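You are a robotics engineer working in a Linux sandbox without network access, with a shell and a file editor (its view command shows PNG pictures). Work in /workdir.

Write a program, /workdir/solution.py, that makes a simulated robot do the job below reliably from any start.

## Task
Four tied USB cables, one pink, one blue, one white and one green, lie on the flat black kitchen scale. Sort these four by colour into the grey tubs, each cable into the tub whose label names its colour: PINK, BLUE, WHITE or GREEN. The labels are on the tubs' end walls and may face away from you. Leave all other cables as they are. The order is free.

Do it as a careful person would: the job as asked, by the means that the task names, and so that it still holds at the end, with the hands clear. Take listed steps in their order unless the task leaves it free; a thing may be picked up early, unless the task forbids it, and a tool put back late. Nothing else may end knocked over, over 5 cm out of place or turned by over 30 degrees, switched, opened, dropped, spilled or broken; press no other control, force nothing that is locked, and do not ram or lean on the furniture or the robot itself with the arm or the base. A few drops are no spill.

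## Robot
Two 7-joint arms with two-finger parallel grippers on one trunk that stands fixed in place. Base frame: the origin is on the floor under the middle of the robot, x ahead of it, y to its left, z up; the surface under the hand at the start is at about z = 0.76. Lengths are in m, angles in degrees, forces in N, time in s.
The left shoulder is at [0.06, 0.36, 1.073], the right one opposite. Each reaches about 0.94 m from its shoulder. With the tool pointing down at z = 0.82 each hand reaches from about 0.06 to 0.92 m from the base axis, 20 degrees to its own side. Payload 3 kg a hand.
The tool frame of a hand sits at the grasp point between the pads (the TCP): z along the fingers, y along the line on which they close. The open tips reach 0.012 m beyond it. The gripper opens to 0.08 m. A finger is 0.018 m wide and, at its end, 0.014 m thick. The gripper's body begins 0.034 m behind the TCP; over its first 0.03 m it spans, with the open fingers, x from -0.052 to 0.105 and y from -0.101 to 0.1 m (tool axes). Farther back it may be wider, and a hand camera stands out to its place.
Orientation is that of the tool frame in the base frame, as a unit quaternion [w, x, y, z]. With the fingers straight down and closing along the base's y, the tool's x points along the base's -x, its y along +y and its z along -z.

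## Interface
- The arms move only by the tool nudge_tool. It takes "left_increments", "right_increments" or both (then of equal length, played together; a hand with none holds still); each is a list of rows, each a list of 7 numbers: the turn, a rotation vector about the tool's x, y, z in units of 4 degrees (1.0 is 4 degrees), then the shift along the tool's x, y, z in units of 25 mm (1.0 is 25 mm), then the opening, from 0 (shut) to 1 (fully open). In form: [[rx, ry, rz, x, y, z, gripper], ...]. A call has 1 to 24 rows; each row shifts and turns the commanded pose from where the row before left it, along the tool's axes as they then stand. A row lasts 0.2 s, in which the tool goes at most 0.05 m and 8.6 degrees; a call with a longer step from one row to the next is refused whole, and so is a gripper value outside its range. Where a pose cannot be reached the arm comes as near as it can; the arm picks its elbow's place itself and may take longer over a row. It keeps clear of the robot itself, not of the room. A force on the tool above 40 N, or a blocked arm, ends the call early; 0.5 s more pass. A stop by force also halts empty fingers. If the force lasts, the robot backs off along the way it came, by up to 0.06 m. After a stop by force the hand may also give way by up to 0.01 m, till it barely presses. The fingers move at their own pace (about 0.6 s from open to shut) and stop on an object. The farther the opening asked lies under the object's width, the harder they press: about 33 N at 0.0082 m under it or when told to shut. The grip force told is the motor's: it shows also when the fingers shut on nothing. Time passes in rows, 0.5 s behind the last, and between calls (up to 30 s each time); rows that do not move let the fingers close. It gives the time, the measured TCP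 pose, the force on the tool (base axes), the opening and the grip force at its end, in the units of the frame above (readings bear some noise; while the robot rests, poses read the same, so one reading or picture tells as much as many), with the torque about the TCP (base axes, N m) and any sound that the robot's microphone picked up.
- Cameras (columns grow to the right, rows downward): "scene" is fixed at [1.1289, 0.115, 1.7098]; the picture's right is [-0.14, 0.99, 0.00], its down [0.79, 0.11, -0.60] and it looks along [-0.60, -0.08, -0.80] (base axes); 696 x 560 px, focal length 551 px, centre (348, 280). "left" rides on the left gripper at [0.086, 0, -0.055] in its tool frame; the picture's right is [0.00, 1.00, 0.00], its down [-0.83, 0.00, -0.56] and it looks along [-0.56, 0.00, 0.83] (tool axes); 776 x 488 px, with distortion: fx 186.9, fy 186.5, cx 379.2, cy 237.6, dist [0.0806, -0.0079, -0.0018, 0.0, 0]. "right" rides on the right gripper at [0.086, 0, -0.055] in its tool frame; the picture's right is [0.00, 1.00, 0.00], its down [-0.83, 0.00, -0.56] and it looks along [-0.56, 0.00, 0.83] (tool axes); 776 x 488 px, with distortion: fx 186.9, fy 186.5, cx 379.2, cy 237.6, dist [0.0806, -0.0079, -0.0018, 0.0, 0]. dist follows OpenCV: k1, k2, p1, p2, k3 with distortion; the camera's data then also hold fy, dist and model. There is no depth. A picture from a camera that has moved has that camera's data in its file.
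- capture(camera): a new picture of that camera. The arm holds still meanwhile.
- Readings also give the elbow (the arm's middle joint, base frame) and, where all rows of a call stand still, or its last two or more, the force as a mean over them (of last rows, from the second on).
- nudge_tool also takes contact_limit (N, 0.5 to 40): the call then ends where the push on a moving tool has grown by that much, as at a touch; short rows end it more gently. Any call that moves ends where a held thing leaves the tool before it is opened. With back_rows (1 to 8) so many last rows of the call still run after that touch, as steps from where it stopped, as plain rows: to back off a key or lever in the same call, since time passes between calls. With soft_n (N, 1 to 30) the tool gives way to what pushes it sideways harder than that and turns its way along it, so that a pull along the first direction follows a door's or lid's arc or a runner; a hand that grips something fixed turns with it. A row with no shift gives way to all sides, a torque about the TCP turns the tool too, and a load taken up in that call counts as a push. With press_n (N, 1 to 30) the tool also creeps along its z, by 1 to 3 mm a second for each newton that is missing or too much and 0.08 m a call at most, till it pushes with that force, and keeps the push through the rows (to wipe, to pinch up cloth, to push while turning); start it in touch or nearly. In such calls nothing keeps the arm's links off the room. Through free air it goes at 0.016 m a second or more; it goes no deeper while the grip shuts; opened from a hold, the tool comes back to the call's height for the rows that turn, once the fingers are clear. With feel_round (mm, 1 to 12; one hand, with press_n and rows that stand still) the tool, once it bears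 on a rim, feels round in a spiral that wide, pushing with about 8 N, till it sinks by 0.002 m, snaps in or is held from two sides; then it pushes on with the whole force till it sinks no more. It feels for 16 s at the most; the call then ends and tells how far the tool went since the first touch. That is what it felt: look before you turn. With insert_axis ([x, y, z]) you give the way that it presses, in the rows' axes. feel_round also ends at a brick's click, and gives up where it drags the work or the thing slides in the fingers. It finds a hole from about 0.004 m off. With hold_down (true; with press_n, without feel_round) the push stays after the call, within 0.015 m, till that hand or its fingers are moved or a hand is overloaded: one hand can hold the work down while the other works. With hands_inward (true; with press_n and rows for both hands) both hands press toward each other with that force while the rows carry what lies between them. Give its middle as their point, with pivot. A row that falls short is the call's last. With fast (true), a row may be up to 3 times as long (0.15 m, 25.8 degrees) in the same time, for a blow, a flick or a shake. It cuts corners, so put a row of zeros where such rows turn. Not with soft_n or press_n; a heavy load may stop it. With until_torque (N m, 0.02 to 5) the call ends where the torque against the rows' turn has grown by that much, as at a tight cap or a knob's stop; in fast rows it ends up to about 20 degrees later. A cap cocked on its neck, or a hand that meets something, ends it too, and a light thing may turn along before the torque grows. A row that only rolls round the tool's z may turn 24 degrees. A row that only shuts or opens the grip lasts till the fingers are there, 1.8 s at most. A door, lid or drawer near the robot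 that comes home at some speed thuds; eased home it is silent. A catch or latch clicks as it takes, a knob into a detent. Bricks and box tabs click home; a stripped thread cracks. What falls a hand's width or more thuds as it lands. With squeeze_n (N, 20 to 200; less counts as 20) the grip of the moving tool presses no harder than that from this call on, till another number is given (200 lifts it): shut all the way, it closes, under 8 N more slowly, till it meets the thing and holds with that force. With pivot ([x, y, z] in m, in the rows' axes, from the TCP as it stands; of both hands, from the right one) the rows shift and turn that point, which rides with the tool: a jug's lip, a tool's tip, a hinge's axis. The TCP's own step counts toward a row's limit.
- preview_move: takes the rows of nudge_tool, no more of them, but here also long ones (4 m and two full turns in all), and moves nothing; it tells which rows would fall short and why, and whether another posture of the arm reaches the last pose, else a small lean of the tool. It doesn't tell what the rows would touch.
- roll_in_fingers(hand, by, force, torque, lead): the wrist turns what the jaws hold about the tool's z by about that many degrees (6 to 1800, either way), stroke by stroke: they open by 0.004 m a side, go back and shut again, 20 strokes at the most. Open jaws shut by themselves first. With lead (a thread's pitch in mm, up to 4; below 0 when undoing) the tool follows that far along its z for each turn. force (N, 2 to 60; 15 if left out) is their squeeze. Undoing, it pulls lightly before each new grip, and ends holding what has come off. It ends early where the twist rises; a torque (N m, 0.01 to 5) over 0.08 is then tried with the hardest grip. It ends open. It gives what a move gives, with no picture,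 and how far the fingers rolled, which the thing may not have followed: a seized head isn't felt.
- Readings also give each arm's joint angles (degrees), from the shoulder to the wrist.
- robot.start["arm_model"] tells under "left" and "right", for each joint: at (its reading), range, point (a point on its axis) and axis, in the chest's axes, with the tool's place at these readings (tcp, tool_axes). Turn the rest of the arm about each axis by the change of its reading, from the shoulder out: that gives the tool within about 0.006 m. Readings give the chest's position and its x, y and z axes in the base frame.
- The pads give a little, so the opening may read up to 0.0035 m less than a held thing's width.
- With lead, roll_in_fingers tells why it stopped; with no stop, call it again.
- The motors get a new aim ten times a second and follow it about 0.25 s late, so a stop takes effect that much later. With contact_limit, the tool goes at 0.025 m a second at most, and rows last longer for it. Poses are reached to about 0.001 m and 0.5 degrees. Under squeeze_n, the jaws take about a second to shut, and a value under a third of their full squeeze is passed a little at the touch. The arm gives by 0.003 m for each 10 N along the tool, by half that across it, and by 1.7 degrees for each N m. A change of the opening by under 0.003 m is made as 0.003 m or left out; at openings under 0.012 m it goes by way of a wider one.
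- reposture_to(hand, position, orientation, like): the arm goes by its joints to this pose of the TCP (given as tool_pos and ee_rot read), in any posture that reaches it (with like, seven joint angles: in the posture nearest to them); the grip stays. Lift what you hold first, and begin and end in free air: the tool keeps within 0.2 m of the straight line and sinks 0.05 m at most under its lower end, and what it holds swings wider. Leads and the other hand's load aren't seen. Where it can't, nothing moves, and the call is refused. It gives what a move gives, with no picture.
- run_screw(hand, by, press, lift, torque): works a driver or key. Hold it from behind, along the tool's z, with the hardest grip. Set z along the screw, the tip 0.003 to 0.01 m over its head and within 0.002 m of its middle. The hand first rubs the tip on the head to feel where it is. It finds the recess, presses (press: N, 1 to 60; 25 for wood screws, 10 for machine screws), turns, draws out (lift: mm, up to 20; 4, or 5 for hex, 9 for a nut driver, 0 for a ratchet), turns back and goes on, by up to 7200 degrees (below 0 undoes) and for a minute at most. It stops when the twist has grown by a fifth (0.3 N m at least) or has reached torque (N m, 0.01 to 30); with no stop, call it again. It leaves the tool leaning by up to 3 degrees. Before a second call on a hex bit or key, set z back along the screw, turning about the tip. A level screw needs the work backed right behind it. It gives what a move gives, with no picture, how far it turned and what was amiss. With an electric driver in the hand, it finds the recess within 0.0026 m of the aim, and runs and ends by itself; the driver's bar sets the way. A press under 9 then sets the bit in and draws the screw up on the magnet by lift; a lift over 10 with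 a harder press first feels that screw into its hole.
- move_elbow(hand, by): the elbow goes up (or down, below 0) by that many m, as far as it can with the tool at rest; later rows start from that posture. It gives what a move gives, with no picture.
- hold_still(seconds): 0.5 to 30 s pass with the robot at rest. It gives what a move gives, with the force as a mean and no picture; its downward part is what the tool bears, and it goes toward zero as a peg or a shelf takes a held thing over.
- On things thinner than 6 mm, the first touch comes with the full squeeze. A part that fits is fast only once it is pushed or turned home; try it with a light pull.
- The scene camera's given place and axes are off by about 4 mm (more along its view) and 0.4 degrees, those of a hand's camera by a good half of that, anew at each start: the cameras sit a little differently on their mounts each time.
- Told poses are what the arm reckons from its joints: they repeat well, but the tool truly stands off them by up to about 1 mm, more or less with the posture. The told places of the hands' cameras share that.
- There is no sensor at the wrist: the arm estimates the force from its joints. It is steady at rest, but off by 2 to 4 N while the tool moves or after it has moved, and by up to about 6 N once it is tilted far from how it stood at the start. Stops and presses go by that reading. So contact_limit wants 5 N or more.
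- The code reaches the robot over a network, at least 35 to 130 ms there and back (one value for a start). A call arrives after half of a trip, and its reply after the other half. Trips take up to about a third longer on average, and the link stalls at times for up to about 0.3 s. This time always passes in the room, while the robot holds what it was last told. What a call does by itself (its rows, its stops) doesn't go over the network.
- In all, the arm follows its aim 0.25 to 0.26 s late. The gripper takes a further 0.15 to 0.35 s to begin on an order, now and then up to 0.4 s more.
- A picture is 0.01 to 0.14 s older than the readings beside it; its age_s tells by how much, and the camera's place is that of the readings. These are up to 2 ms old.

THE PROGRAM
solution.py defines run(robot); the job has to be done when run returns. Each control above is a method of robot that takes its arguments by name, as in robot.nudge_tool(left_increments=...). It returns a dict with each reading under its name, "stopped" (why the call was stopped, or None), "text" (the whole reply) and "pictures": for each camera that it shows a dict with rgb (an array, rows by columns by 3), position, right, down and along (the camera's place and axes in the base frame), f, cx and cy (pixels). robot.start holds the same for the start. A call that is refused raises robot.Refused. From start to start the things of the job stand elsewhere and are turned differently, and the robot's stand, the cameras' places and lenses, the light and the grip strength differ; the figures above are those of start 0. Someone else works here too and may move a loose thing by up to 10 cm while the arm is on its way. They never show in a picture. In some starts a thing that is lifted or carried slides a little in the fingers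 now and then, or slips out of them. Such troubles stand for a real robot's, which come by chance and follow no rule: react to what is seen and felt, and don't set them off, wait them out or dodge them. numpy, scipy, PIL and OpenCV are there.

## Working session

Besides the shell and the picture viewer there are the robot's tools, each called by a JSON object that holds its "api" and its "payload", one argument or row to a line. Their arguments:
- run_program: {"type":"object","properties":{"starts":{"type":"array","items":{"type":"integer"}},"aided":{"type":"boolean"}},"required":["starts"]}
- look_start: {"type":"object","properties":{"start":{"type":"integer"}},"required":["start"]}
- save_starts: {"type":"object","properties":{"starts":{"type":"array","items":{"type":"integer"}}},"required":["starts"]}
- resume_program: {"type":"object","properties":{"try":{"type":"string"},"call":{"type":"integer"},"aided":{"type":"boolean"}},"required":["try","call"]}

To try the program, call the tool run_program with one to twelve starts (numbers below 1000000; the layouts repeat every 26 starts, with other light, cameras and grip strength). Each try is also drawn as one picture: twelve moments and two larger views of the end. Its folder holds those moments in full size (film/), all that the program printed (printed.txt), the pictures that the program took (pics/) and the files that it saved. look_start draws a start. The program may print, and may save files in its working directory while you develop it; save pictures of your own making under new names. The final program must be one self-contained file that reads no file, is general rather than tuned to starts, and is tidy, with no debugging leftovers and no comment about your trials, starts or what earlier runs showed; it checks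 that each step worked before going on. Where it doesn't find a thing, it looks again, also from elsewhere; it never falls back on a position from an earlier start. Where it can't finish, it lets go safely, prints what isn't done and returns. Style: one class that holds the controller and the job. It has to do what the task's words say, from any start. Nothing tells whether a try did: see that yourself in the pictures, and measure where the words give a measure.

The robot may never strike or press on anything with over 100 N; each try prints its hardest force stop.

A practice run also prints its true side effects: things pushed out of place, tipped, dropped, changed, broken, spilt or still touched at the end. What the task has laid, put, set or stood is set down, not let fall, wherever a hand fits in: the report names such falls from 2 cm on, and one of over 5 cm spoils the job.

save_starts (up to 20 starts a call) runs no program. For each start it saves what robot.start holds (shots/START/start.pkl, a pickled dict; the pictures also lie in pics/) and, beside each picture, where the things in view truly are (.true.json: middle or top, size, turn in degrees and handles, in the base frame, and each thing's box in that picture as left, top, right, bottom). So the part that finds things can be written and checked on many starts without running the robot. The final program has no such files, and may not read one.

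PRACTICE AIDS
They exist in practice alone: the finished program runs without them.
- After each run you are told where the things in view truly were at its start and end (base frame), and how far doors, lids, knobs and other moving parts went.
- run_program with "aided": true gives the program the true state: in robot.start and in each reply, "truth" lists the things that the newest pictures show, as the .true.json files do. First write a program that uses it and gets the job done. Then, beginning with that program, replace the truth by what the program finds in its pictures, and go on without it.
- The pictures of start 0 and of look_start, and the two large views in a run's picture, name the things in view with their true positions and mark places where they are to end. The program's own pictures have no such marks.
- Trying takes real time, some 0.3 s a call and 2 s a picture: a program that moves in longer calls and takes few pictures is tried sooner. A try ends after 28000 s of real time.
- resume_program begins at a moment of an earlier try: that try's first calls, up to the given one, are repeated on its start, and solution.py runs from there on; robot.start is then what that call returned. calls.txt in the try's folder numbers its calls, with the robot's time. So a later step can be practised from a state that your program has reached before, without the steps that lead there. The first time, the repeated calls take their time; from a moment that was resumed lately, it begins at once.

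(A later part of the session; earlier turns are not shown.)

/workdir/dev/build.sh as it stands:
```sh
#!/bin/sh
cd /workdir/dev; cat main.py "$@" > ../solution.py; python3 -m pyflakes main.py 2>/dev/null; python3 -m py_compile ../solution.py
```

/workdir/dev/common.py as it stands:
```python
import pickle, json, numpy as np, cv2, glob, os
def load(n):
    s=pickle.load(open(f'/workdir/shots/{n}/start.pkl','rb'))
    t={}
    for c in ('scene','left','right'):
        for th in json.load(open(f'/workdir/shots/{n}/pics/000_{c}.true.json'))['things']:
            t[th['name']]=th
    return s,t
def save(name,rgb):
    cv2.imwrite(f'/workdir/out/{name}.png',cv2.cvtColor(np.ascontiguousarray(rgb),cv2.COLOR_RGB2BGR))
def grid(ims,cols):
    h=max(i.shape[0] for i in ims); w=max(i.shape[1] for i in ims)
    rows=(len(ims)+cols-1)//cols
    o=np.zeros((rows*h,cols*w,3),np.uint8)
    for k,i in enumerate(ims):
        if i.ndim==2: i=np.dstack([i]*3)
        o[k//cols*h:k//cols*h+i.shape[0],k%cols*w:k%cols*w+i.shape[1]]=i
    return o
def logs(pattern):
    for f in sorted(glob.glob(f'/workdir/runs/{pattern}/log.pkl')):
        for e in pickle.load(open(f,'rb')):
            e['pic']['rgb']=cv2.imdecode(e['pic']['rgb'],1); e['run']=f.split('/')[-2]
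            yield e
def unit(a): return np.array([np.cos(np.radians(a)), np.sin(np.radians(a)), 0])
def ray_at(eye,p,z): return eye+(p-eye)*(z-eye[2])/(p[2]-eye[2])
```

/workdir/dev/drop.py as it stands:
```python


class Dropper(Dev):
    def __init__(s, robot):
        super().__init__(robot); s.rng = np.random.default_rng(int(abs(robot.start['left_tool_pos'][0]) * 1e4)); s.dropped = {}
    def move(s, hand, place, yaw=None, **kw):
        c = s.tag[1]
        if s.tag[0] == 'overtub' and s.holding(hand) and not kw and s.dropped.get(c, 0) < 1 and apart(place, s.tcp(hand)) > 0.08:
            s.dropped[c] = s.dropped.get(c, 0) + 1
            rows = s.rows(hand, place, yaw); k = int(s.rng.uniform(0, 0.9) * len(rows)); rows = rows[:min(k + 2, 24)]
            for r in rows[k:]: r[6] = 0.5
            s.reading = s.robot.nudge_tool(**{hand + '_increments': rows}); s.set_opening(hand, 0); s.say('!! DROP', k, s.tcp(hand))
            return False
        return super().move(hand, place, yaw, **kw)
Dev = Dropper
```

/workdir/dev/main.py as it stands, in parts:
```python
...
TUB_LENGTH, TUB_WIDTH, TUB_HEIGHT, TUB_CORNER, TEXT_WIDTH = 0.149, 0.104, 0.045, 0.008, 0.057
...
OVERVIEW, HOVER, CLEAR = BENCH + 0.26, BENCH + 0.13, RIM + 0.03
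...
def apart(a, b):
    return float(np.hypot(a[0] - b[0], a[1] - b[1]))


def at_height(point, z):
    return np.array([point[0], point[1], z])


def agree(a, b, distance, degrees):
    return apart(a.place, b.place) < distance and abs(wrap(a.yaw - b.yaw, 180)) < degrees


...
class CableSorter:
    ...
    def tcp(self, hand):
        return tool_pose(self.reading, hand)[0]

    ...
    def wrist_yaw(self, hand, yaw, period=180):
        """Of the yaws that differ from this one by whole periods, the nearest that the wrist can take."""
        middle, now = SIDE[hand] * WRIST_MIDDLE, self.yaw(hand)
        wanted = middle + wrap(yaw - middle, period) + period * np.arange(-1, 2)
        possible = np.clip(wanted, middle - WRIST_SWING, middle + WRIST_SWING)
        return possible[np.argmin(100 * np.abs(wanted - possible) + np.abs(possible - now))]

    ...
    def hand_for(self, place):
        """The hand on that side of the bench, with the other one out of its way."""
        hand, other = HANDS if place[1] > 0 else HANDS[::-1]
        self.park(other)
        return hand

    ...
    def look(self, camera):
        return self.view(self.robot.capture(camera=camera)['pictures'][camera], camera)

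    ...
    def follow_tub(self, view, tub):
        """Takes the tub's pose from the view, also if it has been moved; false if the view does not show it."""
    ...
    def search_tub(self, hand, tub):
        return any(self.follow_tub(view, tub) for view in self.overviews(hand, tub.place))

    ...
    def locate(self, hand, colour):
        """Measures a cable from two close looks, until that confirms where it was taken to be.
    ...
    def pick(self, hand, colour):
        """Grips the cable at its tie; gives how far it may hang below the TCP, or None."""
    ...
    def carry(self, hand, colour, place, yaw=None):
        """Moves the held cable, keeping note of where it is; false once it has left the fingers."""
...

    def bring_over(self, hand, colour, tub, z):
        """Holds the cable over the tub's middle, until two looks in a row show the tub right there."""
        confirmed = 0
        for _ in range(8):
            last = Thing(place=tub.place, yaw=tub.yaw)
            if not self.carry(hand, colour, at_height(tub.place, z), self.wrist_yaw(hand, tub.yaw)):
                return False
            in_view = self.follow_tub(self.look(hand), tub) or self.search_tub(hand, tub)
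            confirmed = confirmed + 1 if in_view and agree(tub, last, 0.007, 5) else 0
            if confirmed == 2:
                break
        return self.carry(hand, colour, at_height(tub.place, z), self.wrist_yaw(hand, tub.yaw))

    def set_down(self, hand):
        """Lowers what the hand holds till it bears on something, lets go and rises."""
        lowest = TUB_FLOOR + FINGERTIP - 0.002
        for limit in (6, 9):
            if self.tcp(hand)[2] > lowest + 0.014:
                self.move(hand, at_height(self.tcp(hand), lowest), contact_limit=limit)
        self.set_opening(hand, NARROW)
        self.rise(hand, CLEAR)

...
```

```bash
cd /workdir; cat shots/0/pics/000_left.true.json | head -c 3500; echo; grep -h '!!' runs/008_start3/trace.txt | cut -c1-260 | head -80
```

```text
{"time_s": 0.0, "things": [{"name": "pink tied USB cable", "centre": [0.545, 0.001, 0.786], "size": [0.117, 0.038, 0.013], "yaw": -90.0, "tilt": 1, "foot_top_z": [0.778, 0.794], "box": [162, 89, 248, 121]}, {"name": "tub marked PINK", "centre": [0.652, 0.415, 0.782], "size": [0.105, 0.15, 0.045], "yaw": 59.0, "tilt": 0, "foot_top_z": [0.76, 0.805], "box": [403, 120, 501, 219]}, {"name": "blue tied USB cable", "centre": [0.6, 0.0, 0.785], "size": [0.118, 0.037, 0.013], "yaw": -90.0, "tilt": 0, "foot_top_z": [0.778, 0.791], "box": [191, 131, 263, 156]}, {"name": "tub marked BLUE", "centre": [0.65, 0.234, 0.782], "size": [0.105, 0.15, 0.045], "yaw": 176.0, "tilt": 0, "foot_top_z": [0.76, 0.805], "box": [314, 141, 397, 204]}, {"name": "white tied USB cable", "centre": [0.656, 0.001, 0.785], "size": [0.116, 0.038, 0.013], "yaw": -90.0, "tilt": 0, "foot_top_z": [0.778, 0.791], "box": [207, 164, 272, 185]}, {"name": "tub marked WHITE", "centre": [0.665, -0.202, 0.782], "size": [0.105, 0.15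, 0.045], "yaw": -106.0, "tilt": 0, "foot_top_z": [0.76, 0.805], "box": [50, 119, 184, 220]}, {"name": "green tied USB cable", "centre": [0.711, 0.0, 0.785], "size": [0.118, 0.04, 0.013], "yaw": -90.0, "tilt": 0, "foot_top_z": [0.778, 0.791], "box": [221, 191, 280, 211]}, {"name": "tub marked GREEN", "centre": [0.617, -0.366, 0.782], "size": [0.105, 0.15, 0.045], "yaw": 5.0, "tilt": 0, "foot_top_z": [0.76, 0.805], "box": [-61, 99, 79, 183]}, {"name": "kitchen scale tare button", "centre": [0.544, -0.055, 0.779], "handles": [[0.544, -0.055, 0.781]], "moves": "slides", "axis": [0.0, 0.0, -1.0], "now": -0.0, "shut_open": [0.0, 0.002], "box": [166, 93, 176, 104]}, {"name": "kitchen scale", "centre": [0.63, 0.0, 0.769], "size": [0.17, 0.22, 0.018], "yaw": -90.0, "tilt": 0, "foot_top_z": [0.76, 0.778], "box": [150, 81, 295, 212]}, {"name": "copper wool tip cleaner", "centre": [0.82, 0.193, 0.776], "size": [0.094, 0.094, 0.032], "yaw": -90.0, "tilt": 0, "foot_top_z": [0.76, 0.792], "box": [328, 223, 365, 254]}, {"name": "holder jaw", "centre": [0.854, 0.267, 0.776], "handles": [[0.854, 0.267, 0.78]], "moves": "slides", "axis": [0.92, -0.38, 0.0], "now": -0.0, "shut_open": [0.0, 0.03], "box": [370, 247, 379, 253]}, {"name": "circuit board holder", "centre": [0.855, 0.267, 0.769], "size": [0.062, 0.115, 0.018], "yaw": -112.0, "tilt": 0, "foot_top_z": [0.76, 0.778], "box": [358, 228, 394, 266]}, {"name": "lamp shade", "centre": [1.025, 0.288, 0.984], "handles": [[1.081, 0.275, 0.976]], "moves": "turns", "axis": [0.92, -0.4, 0.0], "pivot": [0.993, 0.218, 1.033], "now": -0.0, "shut_open": [-25.0, 35.0], "box": [343, 328, 420, 386]}, {"name": "rosin dish", "centre": [0.862, 0.323, 0.763], "size": [0.024, 0.024, 0.006], "yaw": -90.0, "tilt": 0, "foot_top_z": [0.76, 0.766], "box": [391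, 245, 399, 253]}]}
#11 t=23 ('overtub', 'pink') !! DROP 7 [0.6356 0.2684 0.8492]
#12 t=24 ('overtub', 'pink') !! over False 0 0.0 (array([-0.2174,  0.2485,  0.0628]), 1)
#14 t=26 ('locate', 'pink') !! moved tub marked BLUE [0.654, 0.152, 0.782] 97.0 [0.655, 0.146, 0.782] 97.0
#18 t=28 ('locate', 'pink') !! locate True 3 [0.6489 0.2274 0.7707] -163 ([0.652, 0.225, 0.767], -164.0, 180)
#21 t=32 ('pick', 'pink') !! pick None 0.04
#25 t=34 ('locate', 'pink') !! tub tub marked PINK False 0.002 0.0
#28 t=38 ('pick', 'pink') !! pick None 0.04
#32 t=40 ('locate', 'pink') !! tub tub marked PINK False 0.0022 0.0
#35 t=44 ('pick', 'pink') !! pick None 0.04
#39 t=47 ('locate', 'pink') !! tub tub marked PINK False 0.0032 0.0
#42 t=50 ('pick', 'pink') !! pick None 0.04
#57 t=67 ('overtub', 'blue') !! DROP 3 [0.6239 0.0347 0.8496]
#58 t=69 ('overtub', 'blue') !! over False 0 0.0 (array([-0.083 ,  0.029 ,  0.0646]), 0)
#64 t=73 ('locate', 'blue') !! locate True 3 [0.6153 0.0624 0.7723] 178 ([0.616, 0.064, 0.767], 177.0, 0)
#67 t=77 ('pick', 'blue') !! pick None 0.04
#74 t=83 ('pick', 'blue') !! pick None 0.04
#81 t=88 ('pick', 'blue') !! pick None 0.04
#88 t=94 ('pick', 'blue') !! pick None 0.04
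#105 t=118 ('overtub', 'green') !! DROP 3 [ 0.6849 -0.186   0.848 ]
#106 t=120 ('overtub', 'green') !! over False 0 0.0 (array([-0.093 , -0.1025,  0.0631]), 0)
#112 t=126 ('locate', 'green') !! locate True 3 [ 0.71   -0.1569  0.7713] 180 ([0.71, -0.157, 0.767], 0.0, 180)
#115 t=129 ('pick', 'green') !! pick None 0.04
#122 t=135 ('pick', 'green') !! pick None 0.04
#129 t=142 ('pick', 'green') !! pick None 0.04
#136 t=148 ('pick', 'green') !! pick None 0.04
#150 t=164 ('overtub', 'white') !! DROP 1 [ 0.6637 -0.1017  0.8474]
#151 t=166 ('overtub', 'white') !! over False 0 0.0 (array([-0.0461,  0.0269,  0.0624]), 0)
#159 t=172 ('locate', 'white') !! locate True 4 [ 0.6611 -0.0855  0.7902] -105 ([0.66, -0.084, 0.785], -105.0, 0)
#186 t=203 ('pick', 'green') !! pick None 0.0403
#193 t=209 ('pick', 'green') !! pick None 0.0403
#200 t=215 ('pick', 'green') !! pick None 0.0403
#207 t=221 ('pick', 'green') !! pick None 0.0403
#214 t=227 ('pick', 'green') !! pick None 0.0403
#227 t=241 ('pick', 'blue') !! pick None 0.04
#234 t=247 ('pick', 'blue') !! pick None 0.04
#241 t=252 ('pick', 'blue') !! pick None 0.04
#248 t=258 ('pick', 'blue') !! pick None 0.04
#255 t=264 ('pick', 'blue') !! pick None 0.04
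#266 t=272 ('pick', 'pink') !! pick None 0.04
#273 t=278 ('pick', 'pink') !! pick None 0.04
#280 t=285 ('pick', 'pink') !! pick None 0.04
#287 t=291 ('pick', 'pink') !! pick None 0.04
#294 t=297 ('pick', 'pink') !! pick None 0.04
```

View /workdir/out/z.png

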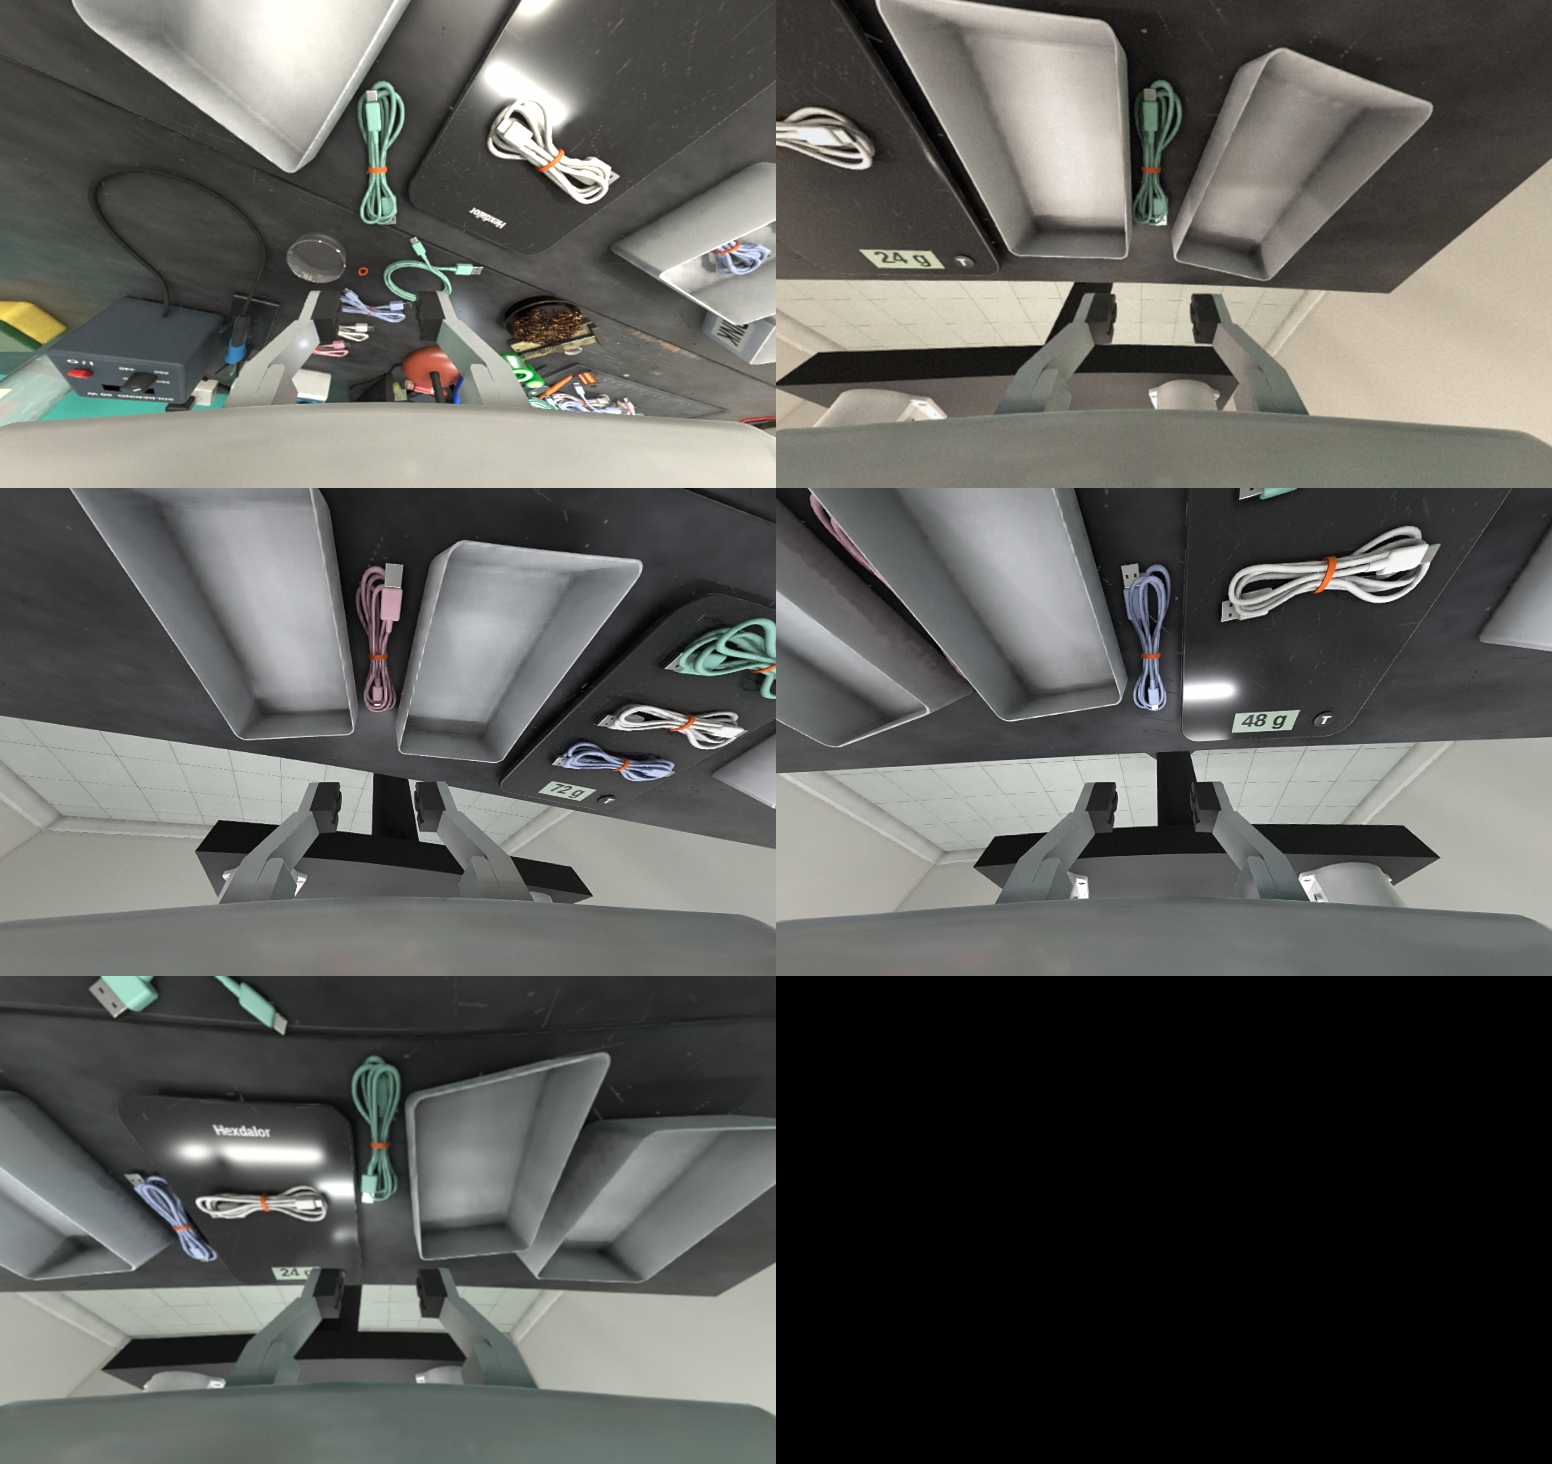

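```bash
cd /workdir/dev; cat > t30.py <<'E'
from common import *
for n in range(26):
    s,t=load(n); sc=t['kitchen scale']
    cs=[t[c+' tied USB cable'] for c in ('pink','blue','white','green') if c+' tied USB cable' in t]
    tb=sorted([x for k,x in t.items() if 'tub' in k],key=lambda x:x['centre'][1])
    m=np.mean([c['centre'] for c in cs],0)-sc['centre']
    print(n, sc['centre'][:2], sc['yaw'], 'mean off',(m[:2]*1e3).round(), [int(c['yaw']) for c in cs], [(int((x['centre'][0]-sc['centre'][0])*1e3),int((x['centre'][1]-sc['centre'][1])*1e3),int((x['yaw']+180)%180-90)) for x in tb])
E
python3 t30.py
```

```text
0 [0.63, 0.0] -90.0 mean off [-2.  0.] [-90, -90, -90, -90] [(-13, -366, -85), (35, -202, -16), (20, 234, 86), (22, 415, -31)]
1 [0.63, 0.0] -90.0 mean off [-1. -2.] [-90, -90, -90, -82] [(58, -352, 25), (20, -180, 0), (27, 181, -82), (-5, 365, -76)]
2 [0.63, 0.0] -90.0 mean off [-2.  0.] [-90, -90, -90, -90] [(6, -342, -14), (20, -180, 0), (20, 180, 0), (48, 369, -35)]
3 [0.63, -0.05] -90.0 mean off [-2.  1.] [-90, -90, -90, -90] [(20, -330, 0), (52, -190, 10), (24, 202, 7), (12, 355, 18)]
4 [0.63, 0.05] -90.0 mean off [-3.  5.] [-91, -90, -90, -90] [(12, -333, 73), (20, -180, 0), (-9, 170, -6), (31, 377, -21)]
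5 [0.63, 0.0] -90.0 mean off [-3.  7.] [96, -90, -90, -90] [(57, -343, 72), (9, -180, 5), (5, 167, 7), (-2, 324, -10)]
6 [0.68, 0.0] -90.0 mean off [-2.  0.] [-90, -90, -90, -90] [(28, -343, -29), (19, -180, 0), (3, 222, -74), (31, 411, -29)]
7 [0.68, 0.0] -90.0 mean off [-2.  0.] [-90, -90, -90, -90] [(0, -353, 40), (19, -180, 0), (49, 185, 79), (-10, 400, -21)]
8 [0.63, 0.0] -90.0 mean off [-2.  0.] [-90, -90, -90, -90] [(28, -347, 27), (20, -180, 0), (30, 152, -1), (14, 308, -44)]
9 [0.63, 0.05] -90.0 mean off [-2.  1.] [-90, -90, -90, -90] [(14, -352, -46), (20, -180, 0), (31, 187, -86), (44, 387, -74)]
10 [0.63, 0.0] -90.0 mean off [-2.  0.] [-90, -90, -90, -90] [(15, -367, -73), (20, -180, 0), (20, 180, 0), (-9, 361, -46)]
11 [0.63, 0.0] -90.0 mean off [-2.  0.] [-90, -90, -90, -90] [(10, -361, -86), (20, -180, 0), (33, 237, -83), (30, 432, 75)]
12 [0.58, -0.05] -90.0 mean off [ 0. -5.] [-90, -90, -90, 83] [(9, -347, -21), (20, -180, 0), (20, 180, 0), (21, 388, -38)]
13 [0.68, 0.0] -90.0 mean off [-2.  0.] [-90, -90, -90, -90] [(-10, -335, -31), (19, -180, 0), (19, 180, 0), (4, 397, -52)]
14 [0.68, -0.05] -90.0 mean off [-3.  7.] [-90, -90, 91, -90] [(58, -369, -51), (59, -183, 5), (3, 157, -6), (54, 312, -82)]
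15 [0.58, 0.0] -90.0 mean off [-2.  1.] [-90, -90, -90, -90] [(-13, -354, -21), (-6, -187, -22), (-6, 193, 86), (-6, 413, 60)]
16 [0.58, 0.0] -90.0 mean off [-2.  1.] [-90, -90, -90, -90] [(31, -360, 21), (15, -199, 13), (20, 180, 0), (8, 383, -10)]
17 [0.63, 0.0] -90.0 mean off [-2.  0.] [-90, -90, -90, -90] [(-9, -371, 52), (28, -194, 1), (3, 161, -2), (-9, 397, 14)]
18 [0.58, -0.05] -90.0 mean off [-2.  1.] [-90, -90, -90, -90] [(59, -345, -58), (20, -180, 0), (-3, 176, 19), (64, 357, -7)]
19 [0.63, 0.05] -90.0 mean off [1. 5.] [-90, -90, -90, -88] [(74, -322, -18), (65, -166, -6), (36, 169, 3), (-2, 357, 89)]
20 [0.63, -0.05] -90.0 mean off [-2.  1.] [-90, -90, -90, -90] [(35, -361, 18), (-5, -179, 27), (0, 222, -82), (-5, 406, 81)]
21 [0.58, 0.05] -90.0 mean off [-2.  1.] [-90, -90, -90, -90] [(3, -346, -85), (20, -180, 0), (27, 224, -1), (0, 390, -85)]
22 [0.63, 0.0] -90.0 mean off [-2. -7.] [-87, -90, -90, -90] [(4, -322, 10), (61, -183, 7), (20, 180, 0), (12, 345, 40)]
23 [0.58, 0.0] -90.0 mean off [-2.  0.] [-90, -90, -90, -90] [(32, -341, 22), (20, -180, 0), (20, 180, 0), (60, 424, 49)]
24 [0.63, 0.0] -90.0 mean off [-2.  1.] [-90, -90, -90, -90] [(9, -360, -20), (-4, -179, -26), (32, 204, 81), (49, 405, -33)]
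25 [0.58, 0.0] -90.0 mean off [-4. -4.] [-86, -90, -90, -90] [(48, -327, 28), (50, -161, 0), (3, 183, 25), (24, 420, -25)]
```

```bash
cd /workdir/dev; cp main.py main_v1.py; python3 - <<'E'
s=open('main.py').read()
old=s[s.index('    def bring_over('):s.index('    def set_down(')]
new='''    def bring_over(self, hand, colour, tub, z):
        """Holds the cable over the tub's middle; true once two looks in a row show the tub right there.

        The cable travels as it lay, across the narrow gaps between the tubs, and turns only over its own.
        """
        confirmed = 0
        for _ in range(10):
            last = Thing(place=tub.place, yaw=tub.yaw)
            above = at_height(tub.place, z)
            if apart(above, self.tcp(hand)) > TUB_WIDTH / 2 and not self.carry(hand, colour, above):
                return False
            if not self.carry(hand, colour, above, self.wrist_yaw(hand, tub.yaw)):
                return False
            if confirmed == 2:
                return True
            in_view = self.follow_tub(self.look(hand), tub) or self.search_tub(hand, tub)
            confirmed = confirmed + 1 if in_view and agree(tub, last, 0.007, 5) else 0
        return False

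'''
s=s.replace(old,new)
open('main.py','w').write(s)
E
cat > droponly.py <<'E'


class DropOnly(Dev):
    """one drop per cable, locate only"""
    def sort(s, colour):
        if colour in s.dropped: return False
        tub = s.labelled[colour][1]; hand = s.hand_for(tub.place)
        if s.locate(hand, colour):
            cable = s.cables[colour]; hang = s.pick(hand, colour)
            if hang:
                z = CLEAR + hang
                s.carry(hand, colour, at_height(cable.place, z)); s.bring_over(hand, colour, tub, z)
                s.locate(hand, colour)
        return False
E
./build.sh harness.py drop.py
```

```text
(no output)
```

{"api": "run_program", "payload": {
  "starts": [0,1,2,3],
  "aided": true
}}

```text
start 0: the program crashed; ended at 28 s after 15 calls; force stops 0; side effects: hank pink is still touched; picture: runs/009_start0/film.png
truly, at the start (base frame, m): pink tied USB cable middle [0.545, 0.001, 0.786], turned -90.0 degrees; tub marked PINK middle [0.652, 0.415, 0.782], turned 59.0 degrees; blue tied USB cable middle [0.6, 0.0, 0.785], turned -90.0 degrees; tub marked BLUE middle [0.65, 0.234, 0.782], turned 176.0 degrees; white tied USB cable middle [0.656, 0.001, 0.785], turned -90.0 degrees; tub marked WHITE middle [0.665, -0.202, 0.782], turned -106.0 degrees; green tied USB cable middle [0.711, 0.0, 0.785], turned -90.0 degrees; tub marked GREEN middle [0.617, -0.366, 0.782], turned 5.0 degrees; kitchen scale tare button middle [0.544, -0.055, 0.779], slid to -0.0 (shut 0.0, open 0.002); kitchen scale middle [0.63, 0.0, 0.769], turned -90.0 degrees; copper wool tip cleaner middle [0.82, 0.193, 0.776], turned -90.0 degrees; holder jaw middle [0.854, 0.267, 0.776], slid to -0.0 (shut 0.0, open 0.03); circuit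 board holder middle [0.855, 0.267, 0.769], turned -112.0 degrees; lamp shade middle [1.025, 0.288, 0.984], turned to -0.0 degrees (shut -25.0, open 35.0); rosin dish middle [0.862, 0.323, 0.763], turned -90.0 degrees
truly, at the end (base frame, m): pink tied USB cable middle [0.546, 0.0, 0.843], turned -90.0 degrees; tub marked PINK middle [0.652, 0.415, 0.782], turned 59.0 degrees; blue tied USB cable middle [0.6, 0.0, 0.785], turned -90.0 degrees; tub marked BLUE middle [0.65, 0.234, 0.782], turned 176.0 degrees; white tied USB cable middle [0.656, 0.001, 0.785], turned -90.0 degrees; tub marked WHITE middle [0.665, -0.202, 0.782], turned -106.0 degrees; green tied USB cable middle [0.711, 0.0, 0.785], turned -90.0 degrees; tub marked GREEN middle [0.617, -0.366, 0.782], turned 5.0 degrees; kitchen scale tare button middle [0.544, -0.055, 0.779], slid to -0.0 (shut 0.0, open 0.002); kitchen scale middle [0.63, 0.0, 0.769], turned -90.0 degrees; green small USB plug middle [0.787, -0.034, 0.764], turned -122.0 degrees; green wide USB plug middle [0.791, 0.045, 0.763], turned 114.0 degrees; green untied USB cable middle [0.839, 0.0, 0.764]; loose orange rubber ring middle [0.857, -0.076, 0.761]; copper wool tip cleaner middle [0.82, 0.193, 0.776], turned -90.0 degrees; glass dipping dish middle [0.85, -0.135, 0.77], turned -90.0 degrees
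truly, parts that move: kitchen scale tare button slides from 0 (shut) to 2 (open) mm: -0 at the start, -0 to -0 on the way, -0 at the end; holder jaw slides from 0 (shut) to 30 (open) mm: -0 at the start, -0 to -0 on the way, -0 at the end; lamp shade turns from -25 (shut) to 35 (open) degrees: -0 at the start, -0 to -0 on the way, -0 at the end
#3 t=10 ('label', '') !! tub tub marked GREEN False 0.0022 0.0
calls 15 pics 4 t 28.0
Traceback (most recent call last):
  File "solution.py", line 837, in run
    try: d.run()
         ~~~~~^^
  File "solution.py", line 771, in run
    self.sort_all()
    ~~~~~~~~~~~~~^^
  File "solution.py", line 744, in sort_all
    self.sorted = {colour for colour in order if self.sort(colour)}
                                                 ~~~~~~~~~^^^^^^^^
  File "solution.py", line 730, in sort
    if self.carry(hand, colour, at_height(cable.place, z)) and self.bring_over(hand, colour, tub, z):
                                                               ~~~~~~~~~~~~~~~^^^^^^^^^^^^^^^^^^^^^^
  File "solution.py", line 832, in bring_over
    s.tag = ('overtub', colour); n = len(s.log); r = super().bring_over(hand, colour, tub, z); x = s.T.get(colour + ' tied USB cable')
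                                                     ~~~~~~~~~~~~~~~~~~^^^^^^^^^^^^^^^^^^^^^^
  File "solution.py", line 694, in bring_over
    if apart(above, self.tcp(hand)) > TUB_WIDTH / 2 and not self.carry(hand, colour, above):
                                                            ~~~~~~~~~~^^^^^^^^^^^^^^^^^^^^^
  File "solution.py", line 676, in carry
    arrived = self.move(hand, place, yaw)
  File "solution.py", line 850, in move
    rows = s.rows(hand, place, yaw); k = int(s.rng.uniform(0, 0.9) * len(rows)); rows = rows[:min(k + 2, 24)]
  File "solution.py", line 433, in rows
    turning = abs(yaw - start_yaw) + np.degrees(leaning)
                  ~~~~^~~~~~~~~~~
TypeError: unsupported operand type(s) for -: 'NoneType' and 'float'

start 1: the program crashed; ended at 17 s after 9 calls; force stops 0; side effects: hank pink is still touched; picture: runs/009_start1/film.png
truly, at the start (base frame, m): pink tied USB cable middle [0.545, 0.001, 0.786], turned -90.0 degrees; tub marked PINK middle [0.625, 0.365, 0.782], turned 14.0 degrees; blue tied USB cable middle [0.6, 0.0, 0.785], turned -90.0 degrees; tub marked BLUE middle [0.657, 0.181, 0.782], turned 8.0 degrees; white tied USB cable middle [0.656, 0.001, 0.785], turned -90.0 degrees; tub marked WHITE middle [0.65, -0.18, 0.782], turned -90.0 degrees; green tied USB cable middle [0.715, -0.011, 0.785], turned -82.0 degrees; tub marked GREEN middle [0.689, -0.352, 0.782], turned 115.0 degrees; kitchen scale middle [0.63, 0.0, 0.769], turned -90.0 degrees; copper wool tip cleaner middle [0.82, 0.193, 0.776], turned -90.0 degrees; kitchen scale tare button middle [0.544, -0.055, 0.779], slid to -0.0 (shut 0.0, open 0.002); green wide USB plug middle [0.791, 0.045, 0.763], turned 114.0 degrees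; holder jaw middle [0.854, 0.268, 0.776], slid to -0.0 (shut 0.0, open 0.03); circuit board holder middle [0.855, 0.267, 0.769], turned -112.0 degrees; rosin dish middle [0.861, 0.323, 0.763], turned -90.0 degrees; green small USB plug middle [0.787, -0.034, 0.764], turned -122.0 degrees
truly, at the end (base frame, m): pink tied USB cable middle [0.547, 0.001, 0.842], turned -91.0 degrees; tub marked PINK middle [0.625, 0.365, 0.782], turned 14.0 degrees; blue tied USB cable middle [0.6, 0.0, 0.785], turned -90.0 degrees; tub marked BLUE middle [0.657, 0.181, 0.782], turned 8.0 degrees; white tied USB cable middle [0.656, 0.001, 0.785], turned -90.0 degrees; tub marked WHITE middle [0.65, -0.18, 0.782], turned -90.0 degrees; green tied USB cable middle [0.715, -0.011, 0.785], turned -82.0 degrees; tub marked GREEN middle [0.689, -0.352, 0.782], turned 115.0 degrees; kitchen scale tare button middle [0.544, -0.055, 0.779], slid to -0.0 (shut 0.0, open 0.002); kitchen scale middle [0.63, 0.0, 0.769], turned -90.0 degrees; green small USB plug middle [0.787, -0.034, 0.764], turned -122.0 degrees; green wide USB plug middle [0.791, 0.045, 0.763], turned 114.0 degrees; green untied USB cable middle [0.839, 0.0, 0.764]; loose orange rubber ring middle [0.857, -0.075, 0.761]; glass dipping dish middle [0.85, -0.135, 0.77], turned -90.0 degrees; copper wool tip cleaner middle [0.82, 0.193, 0.776], turned -90.0 degrees
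truly, parts that move: kitchen scale tare button slides from 0 (shut) to 2 (open) mm: -0 at the start, -0 to -0 on the way, -0 at the end; holder jaw slides from 0 (shut) to 30 (open) mm: -0 at the start, -0 to -0 on the way, -0 at the end

calls 9 pics 2 t 16.9
Traceback (most recent call last):
  File "solution.py", line 837, in run
    try: d.run()
         ~~~~~^^
  File "solution.py", line 771, in run
    self.sort_all()
    ~~~~~~~~~~~~~^^
  File "solution.py", line 744, in sort_all
    self.sorted = {colour for colour in order if self.sort(colour)}
                                                 ~~~~~~~~~^^^^^^^^
  File "solution.py", line 730, in sort
    if self.carry(hand, colour, at_height(cable.place, z)) and self.bring_over(hand, colour, tub, z):
                                                               ~~~~~~~~~~~~~~~^^^^^^^^^^^^^^^^^^^^^^
  File "solution.py", line 832, in bring_over
    s.tag = ('overtub', colour); n = len(s.log); r = super().bring_over(hand, colour, tub, z); x = s.T.get(colour + ' tied USB cable')
                                                     ~~~~~~~~~~~~~~~~~~^^^^^^^^^^^^^^^^^^^^^^
  File "solution.py", line 694, in bring_over
    if apart(above, self.tcp(hand)) > TUB_WIDTH / 2 and not self.carry(hand, colour, above):
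                                                            ~~~~~~~~~~^^^^^^^^^^^^^^^^^^^^^
  File "solution.py", line 676, in carry
    arrived = self.move(hand, place, yaw)
  File "solution.py", line 850, in move
    rows = s.rows(hand, place, yaw); k = int(s.rng.uniform(0, 0.9) * len(rows)); rows = rows[:min(k + 2, 24)]
  File "solution.py", line 433, in rows
    turning = abs(yaw - start_yaw) + np.degrees(leaning)
                  ~~~~^~~~~~~~~~~
TypeError: unsupported operand type(s) for -: 'NoneType' and 'float'

start 2: the program crashed; ended at 17 s after 9 calls; force stops 0; side effects: hank pink is still touched; picture: runs/009_start2/film.png
truly, at the start (base frame, m): pink tied USB cable middle [0.545, 0.001, 0.786], turned -90.0 degrees; tub marked PINK middle [0.678, 0.369, 0.782], turned 55.0 degrees; blue tied USB cable middle [0.6, 0.0, 0.785], turned -90.0 degrees; tub marked BLUE middle [0.65, 0.18, 0.782], turned -90.0 degrees; white tied USB cable middle [0.656, 0.001, 0.785], turned -90.0 degrees; tub marked WHITE middle [0.65, -0.18, 0.782], turned -90.0 degrees; green tied USB cable middle [0.711, 0.0, 0.785], turned -90.0 degrees; tub marked GREEN middle [0.636, -0.342, 0.782], turned -104.0 degrees; kitchen scale tare button middle [0.544, -0.055, 0.779], slid to -0.0 (shut 0.0, open 0.002); kitchen scale middle [0.63, 0.0, 0.769], turned -90.0 degrees
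truly, at the end (base frame, m): pink tied USB cable middle [0.547, 0.0, 0.843], turned -90.0 degrees; tub marked PINK middle [0.678, 0.369, 0.782], turned 55.0 degrees; blue tied USB cable middle [0.6, 0.0, 0.785], turned -90.0 degrees; tub marked BLUE middle [0.65, 0.18, 0.782], turned -90.0 degrees; white tied USB cable middle [0.656, 0.001, 0.785], turned -90.0 degrees; tub marked WHITE middle [0.65, -0.18, 0.782], turned -90.0 degrees; green tied USB cable middle [0.711, 0.0, 0.785], turned -90.0 degrees; tub marked GREEN middle [0.636, -0.342, 0.782], turned -104.0 degrees; kitchen scale tare button middle [0.544, -0.055, 0.779], slid to -0.0 (shut 0.0, open 0.002); kitchen scale middle [0.63, 0.0, 0.769], turned -90.0 degrees; green small USB plug middle [0.787, -0.034, 0.764], turned -122.0 degrees; green wide USB plug middle [0.791, 0.045, 0.763], turned 114.0 degrees; green untied USB cable middle [0.839, 0.0, 0.764]; loose orange rubber ring middle [0.857, -0.076, 0.761]; glass dipping dish middle [0.85, -0.135, 0.77], turned -90.0 degrees; copper wool tip cleaner middle [0.82, 0.193, 0.776], turned -90.0 degrees
truly, parts that move: kitchen scale tare button slides from 0 (shut) to 2 (open) mm: -0 at the start, -0 to -0 on the way, -0 at the end

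calls 9 pics 2 t 17.3
Traceback (most recent call last):
  File "solution.py", line 837, in run
    try: d.run()
         ~~~~~^^
  File "solution.py", line 771, in run
    self.sort_all()
    ~~~~~~~~~~~~~^^
  File "solution.py", line 744, in sort_all
    self.sorted = {colour for colour in order if self.sort(colour)}
                                                 ~~~~~~~~~^^^^^^^^
  File "solution.py", line 730, in sort
    if self.carry(hand, colour, at_height(cable.place, z)) and self.bring_over(hand, colour, tub, z):
                                                               ~~~~~~~~~~~~~~~^^^^^^^^^^^^^^^^^^^^^^
  File "solution.py", line 832, in bring_over
    s.tag = ('overtub', colour); n = len(s.log); r = super().bring_over(hand, colour, tub, z); x = s.T.get(colour + ' tied USB cable')
                                                     ~~~~~~~~~~~~~~~~~~^^^^^^^^^^^^^^^^^^^^^^
  File "solution.py", line 694, in bring_over
    if apart(above, self.tcp(hand)) > TUB_WIDTH / 2 and not self.carry(hand, colour, above):
                                                            ~~~~~~~~~~^^^^^^^^^^^^^^^^^^^^^
  File "solution.py", line 676, in carry
    arrived = self.move(hand, place, yaw)
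  File "solution.py", line 850, in move
    rows = s.rows(hand, place, yaw); k = int(s.rng.uniform(0, 0.9) * len(rows)); rows = rows[:min(k + 2, 24)]
  File "solution.py", line 433, in rows
    turning = abs(yaw - start_yaw) + np.degrees(leaning)
                  ~~~~^~~~~~~~~~~
TypeError: unsupported operand type(s) for -: 'NoneType' and 'float'

start 3: the program crashed; ended at 17 s after 9 calls; force stops 0; side effects: hank pink is still touched; picture: runs/009_start3/film.png
truly, at the start (base frame, m): pink tied USB cable middle [0.545, -0.049, 0.786], turned -90.0 degrees; tub marked PINK middle [0.642, 0.305, 0.782], turned -72.0 degrees; blue tied USB cable middle [0.6, -0.05, 0.785], turned -90.0 degrees; tub marked BLUE middle [0.654, 0.152, 0.782], turned 97.0 degrees; white tied USB cable middle [0.656, -0.049, 0.785], turned -90.0 degrees; tub marked WHITE middle [0.682, -0.24, 0.782], turned -80.0 degrees; green tied USB cable middle [0.711, -0.05, 0.785], turned -90.0 degrees; tub marked GREEN middle [0.65, -0.38, 0.782], turned -90.0 degrees; copper wool tip cleaner middle [0.82, 0.143, 0.776], turned -90.0 degrees; kitchen scale tare button middle [0.544, -0.105, 0.779], slid to -0.0 (shut 0.0, open 0.002); holder jaw middle [0.854, 0.217, 0.776], slid to -0.0 (shut 0.0, open 0.03); circuit board holder middle [0.855, 0.217, 0.769], turned -112.0 degrees; rosin dish middle [0.861, 0.273, 0.763], turned -90.0 degrees; kitchen scale middle [0.63, -0.05, 0.769], turned -90.0 degrees; lamp shade middle [1.025, 0.238, 0.984], turned to -0.0 degrees (shut -25.0, open 35.0); green wide USB plug middle [0.791, -0.005, 0.763], turned 114.0 degrees
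truly, at the end (base frame, m): pink tied USB cable middle [0.546, -0.05, 0.843], turned -90.0 degrees; tub marked PINK middle [0.642, 0.305, 0.782], turned -72.0 degrees; blue tied USB cable middle [0.6, -0.05, 0.785], turned -90.0 degrees; tub marked BLUE middle [0.654, 0.152, 0.782], turned 97.0 degrees; white tied USB cable middle [0.656, -0.049, 0.785], turned -90.0 degrees; tub marked WHITE middle [0.682, -0.24, 0.782], turned -80.0 degrees; green tied USB cable middle [0.711, -0.05, 0.785], turned -90.0 degrees; tub marked GREEN middle [0.65, -0.38, 0.782], turned -90.0 degrees; kitchen scale tare button middle [0.544, -0.105, 0.779], slid to -0.0 (shut 0.0, open 0.002); kitchen scale middle [0.63, -0.05, 0.769], turned -90.0 degrees; green small USB plug middle [0.787, -0.084, 0.764], turned -122.0 degrees; green wide USB plug middle [0.791, -0.005, 0.763], turned 114.0 degrees; green untied USB cable middle [0.839, -0.05, 0.764]; loose orange rubber ring middle [0.857, -0.126, 0.761]; glass dipping dish middle [0.85, -0.185, 0.77], turned -90.0 degrees; copper wool tip cleaner middle [0.82, 0.143, 0.776], turned -90.0 degrees
truly, parts that move: kitchen scale tare button slides from 0 (shut) to 2 (open) mm: -0 at the start, -0 to -0 on the way, -0 at the end; holder jaw slides from 0 (shut) to 30 (open) mm: -0 at the start, -0 to -0 on the way, -0 at the end; lamp shade turns from -25 (shut) to 35 (open) degrees: -0 at the start, -0 to -0 on the way, -0 at the end

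calls 9 pics 2 t 16.6
Traceback (most recent call last):
  File "solution.py", line 837, in run
    try: d.run()
         ~~~~~^^
  File "solution.py", line 771, in run
    self.sort_all()
    ~~~~~~~~~~~~~^^
  File "solution.py", line 744, in sort_all
    self.sorted = {colour for colour in order if self.sort(colour)}
                                                 ~~~~~~~~~^^^^^^^^
  File "solution.py", line 730, in sort
    if self.carry(hand, colour, at_height(cable.place, z)) and self.bring_over(hand, colour, tub, z):
                                                               ~~~~~~~~~~~~~~~^^^^^^^^^^^^^^^^^^^^^^
  File "solution.py", line 832, in bring_over
    s.tag = ('overtub', colour); n = len(s.log); r = super().bring_over(hand, colour, tub, z); x = s.T.get(colour + ' tied USB cable')
                                                     ~~~~~~~~~~~~~~~~~~^^^^^^^^^^^^^^^^^^^^^^
  File "solution.py", line 694, in bring_over
    if apart(above, self.tcp(hand)) > TUB_WIDTH / 2 and not self.carry(hand, colour, above):
                                                            ~~~~~~~~~~^^^^^^^^^^^^^^^^^^^^^
  File "solution.py", line 676, in carry
    arrived = self.move(hand, place, yaw)
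  File "solution.py", line 850, in move
    rows = s.rows(hand, place, yaw); k = int(s.rng.uniform(0, 0.9) * len(rows)); rows = rows[:min(k + 2, 24)]
  File "solution.py", line 433, in rows
    turning = abs(yaw - start_yaw) + np.degrees(leaning)
                  ~~~~^~~~~~~~~~~
TypeError: unsupported operand type(s) for -: 'NoneType' and 'float'
```

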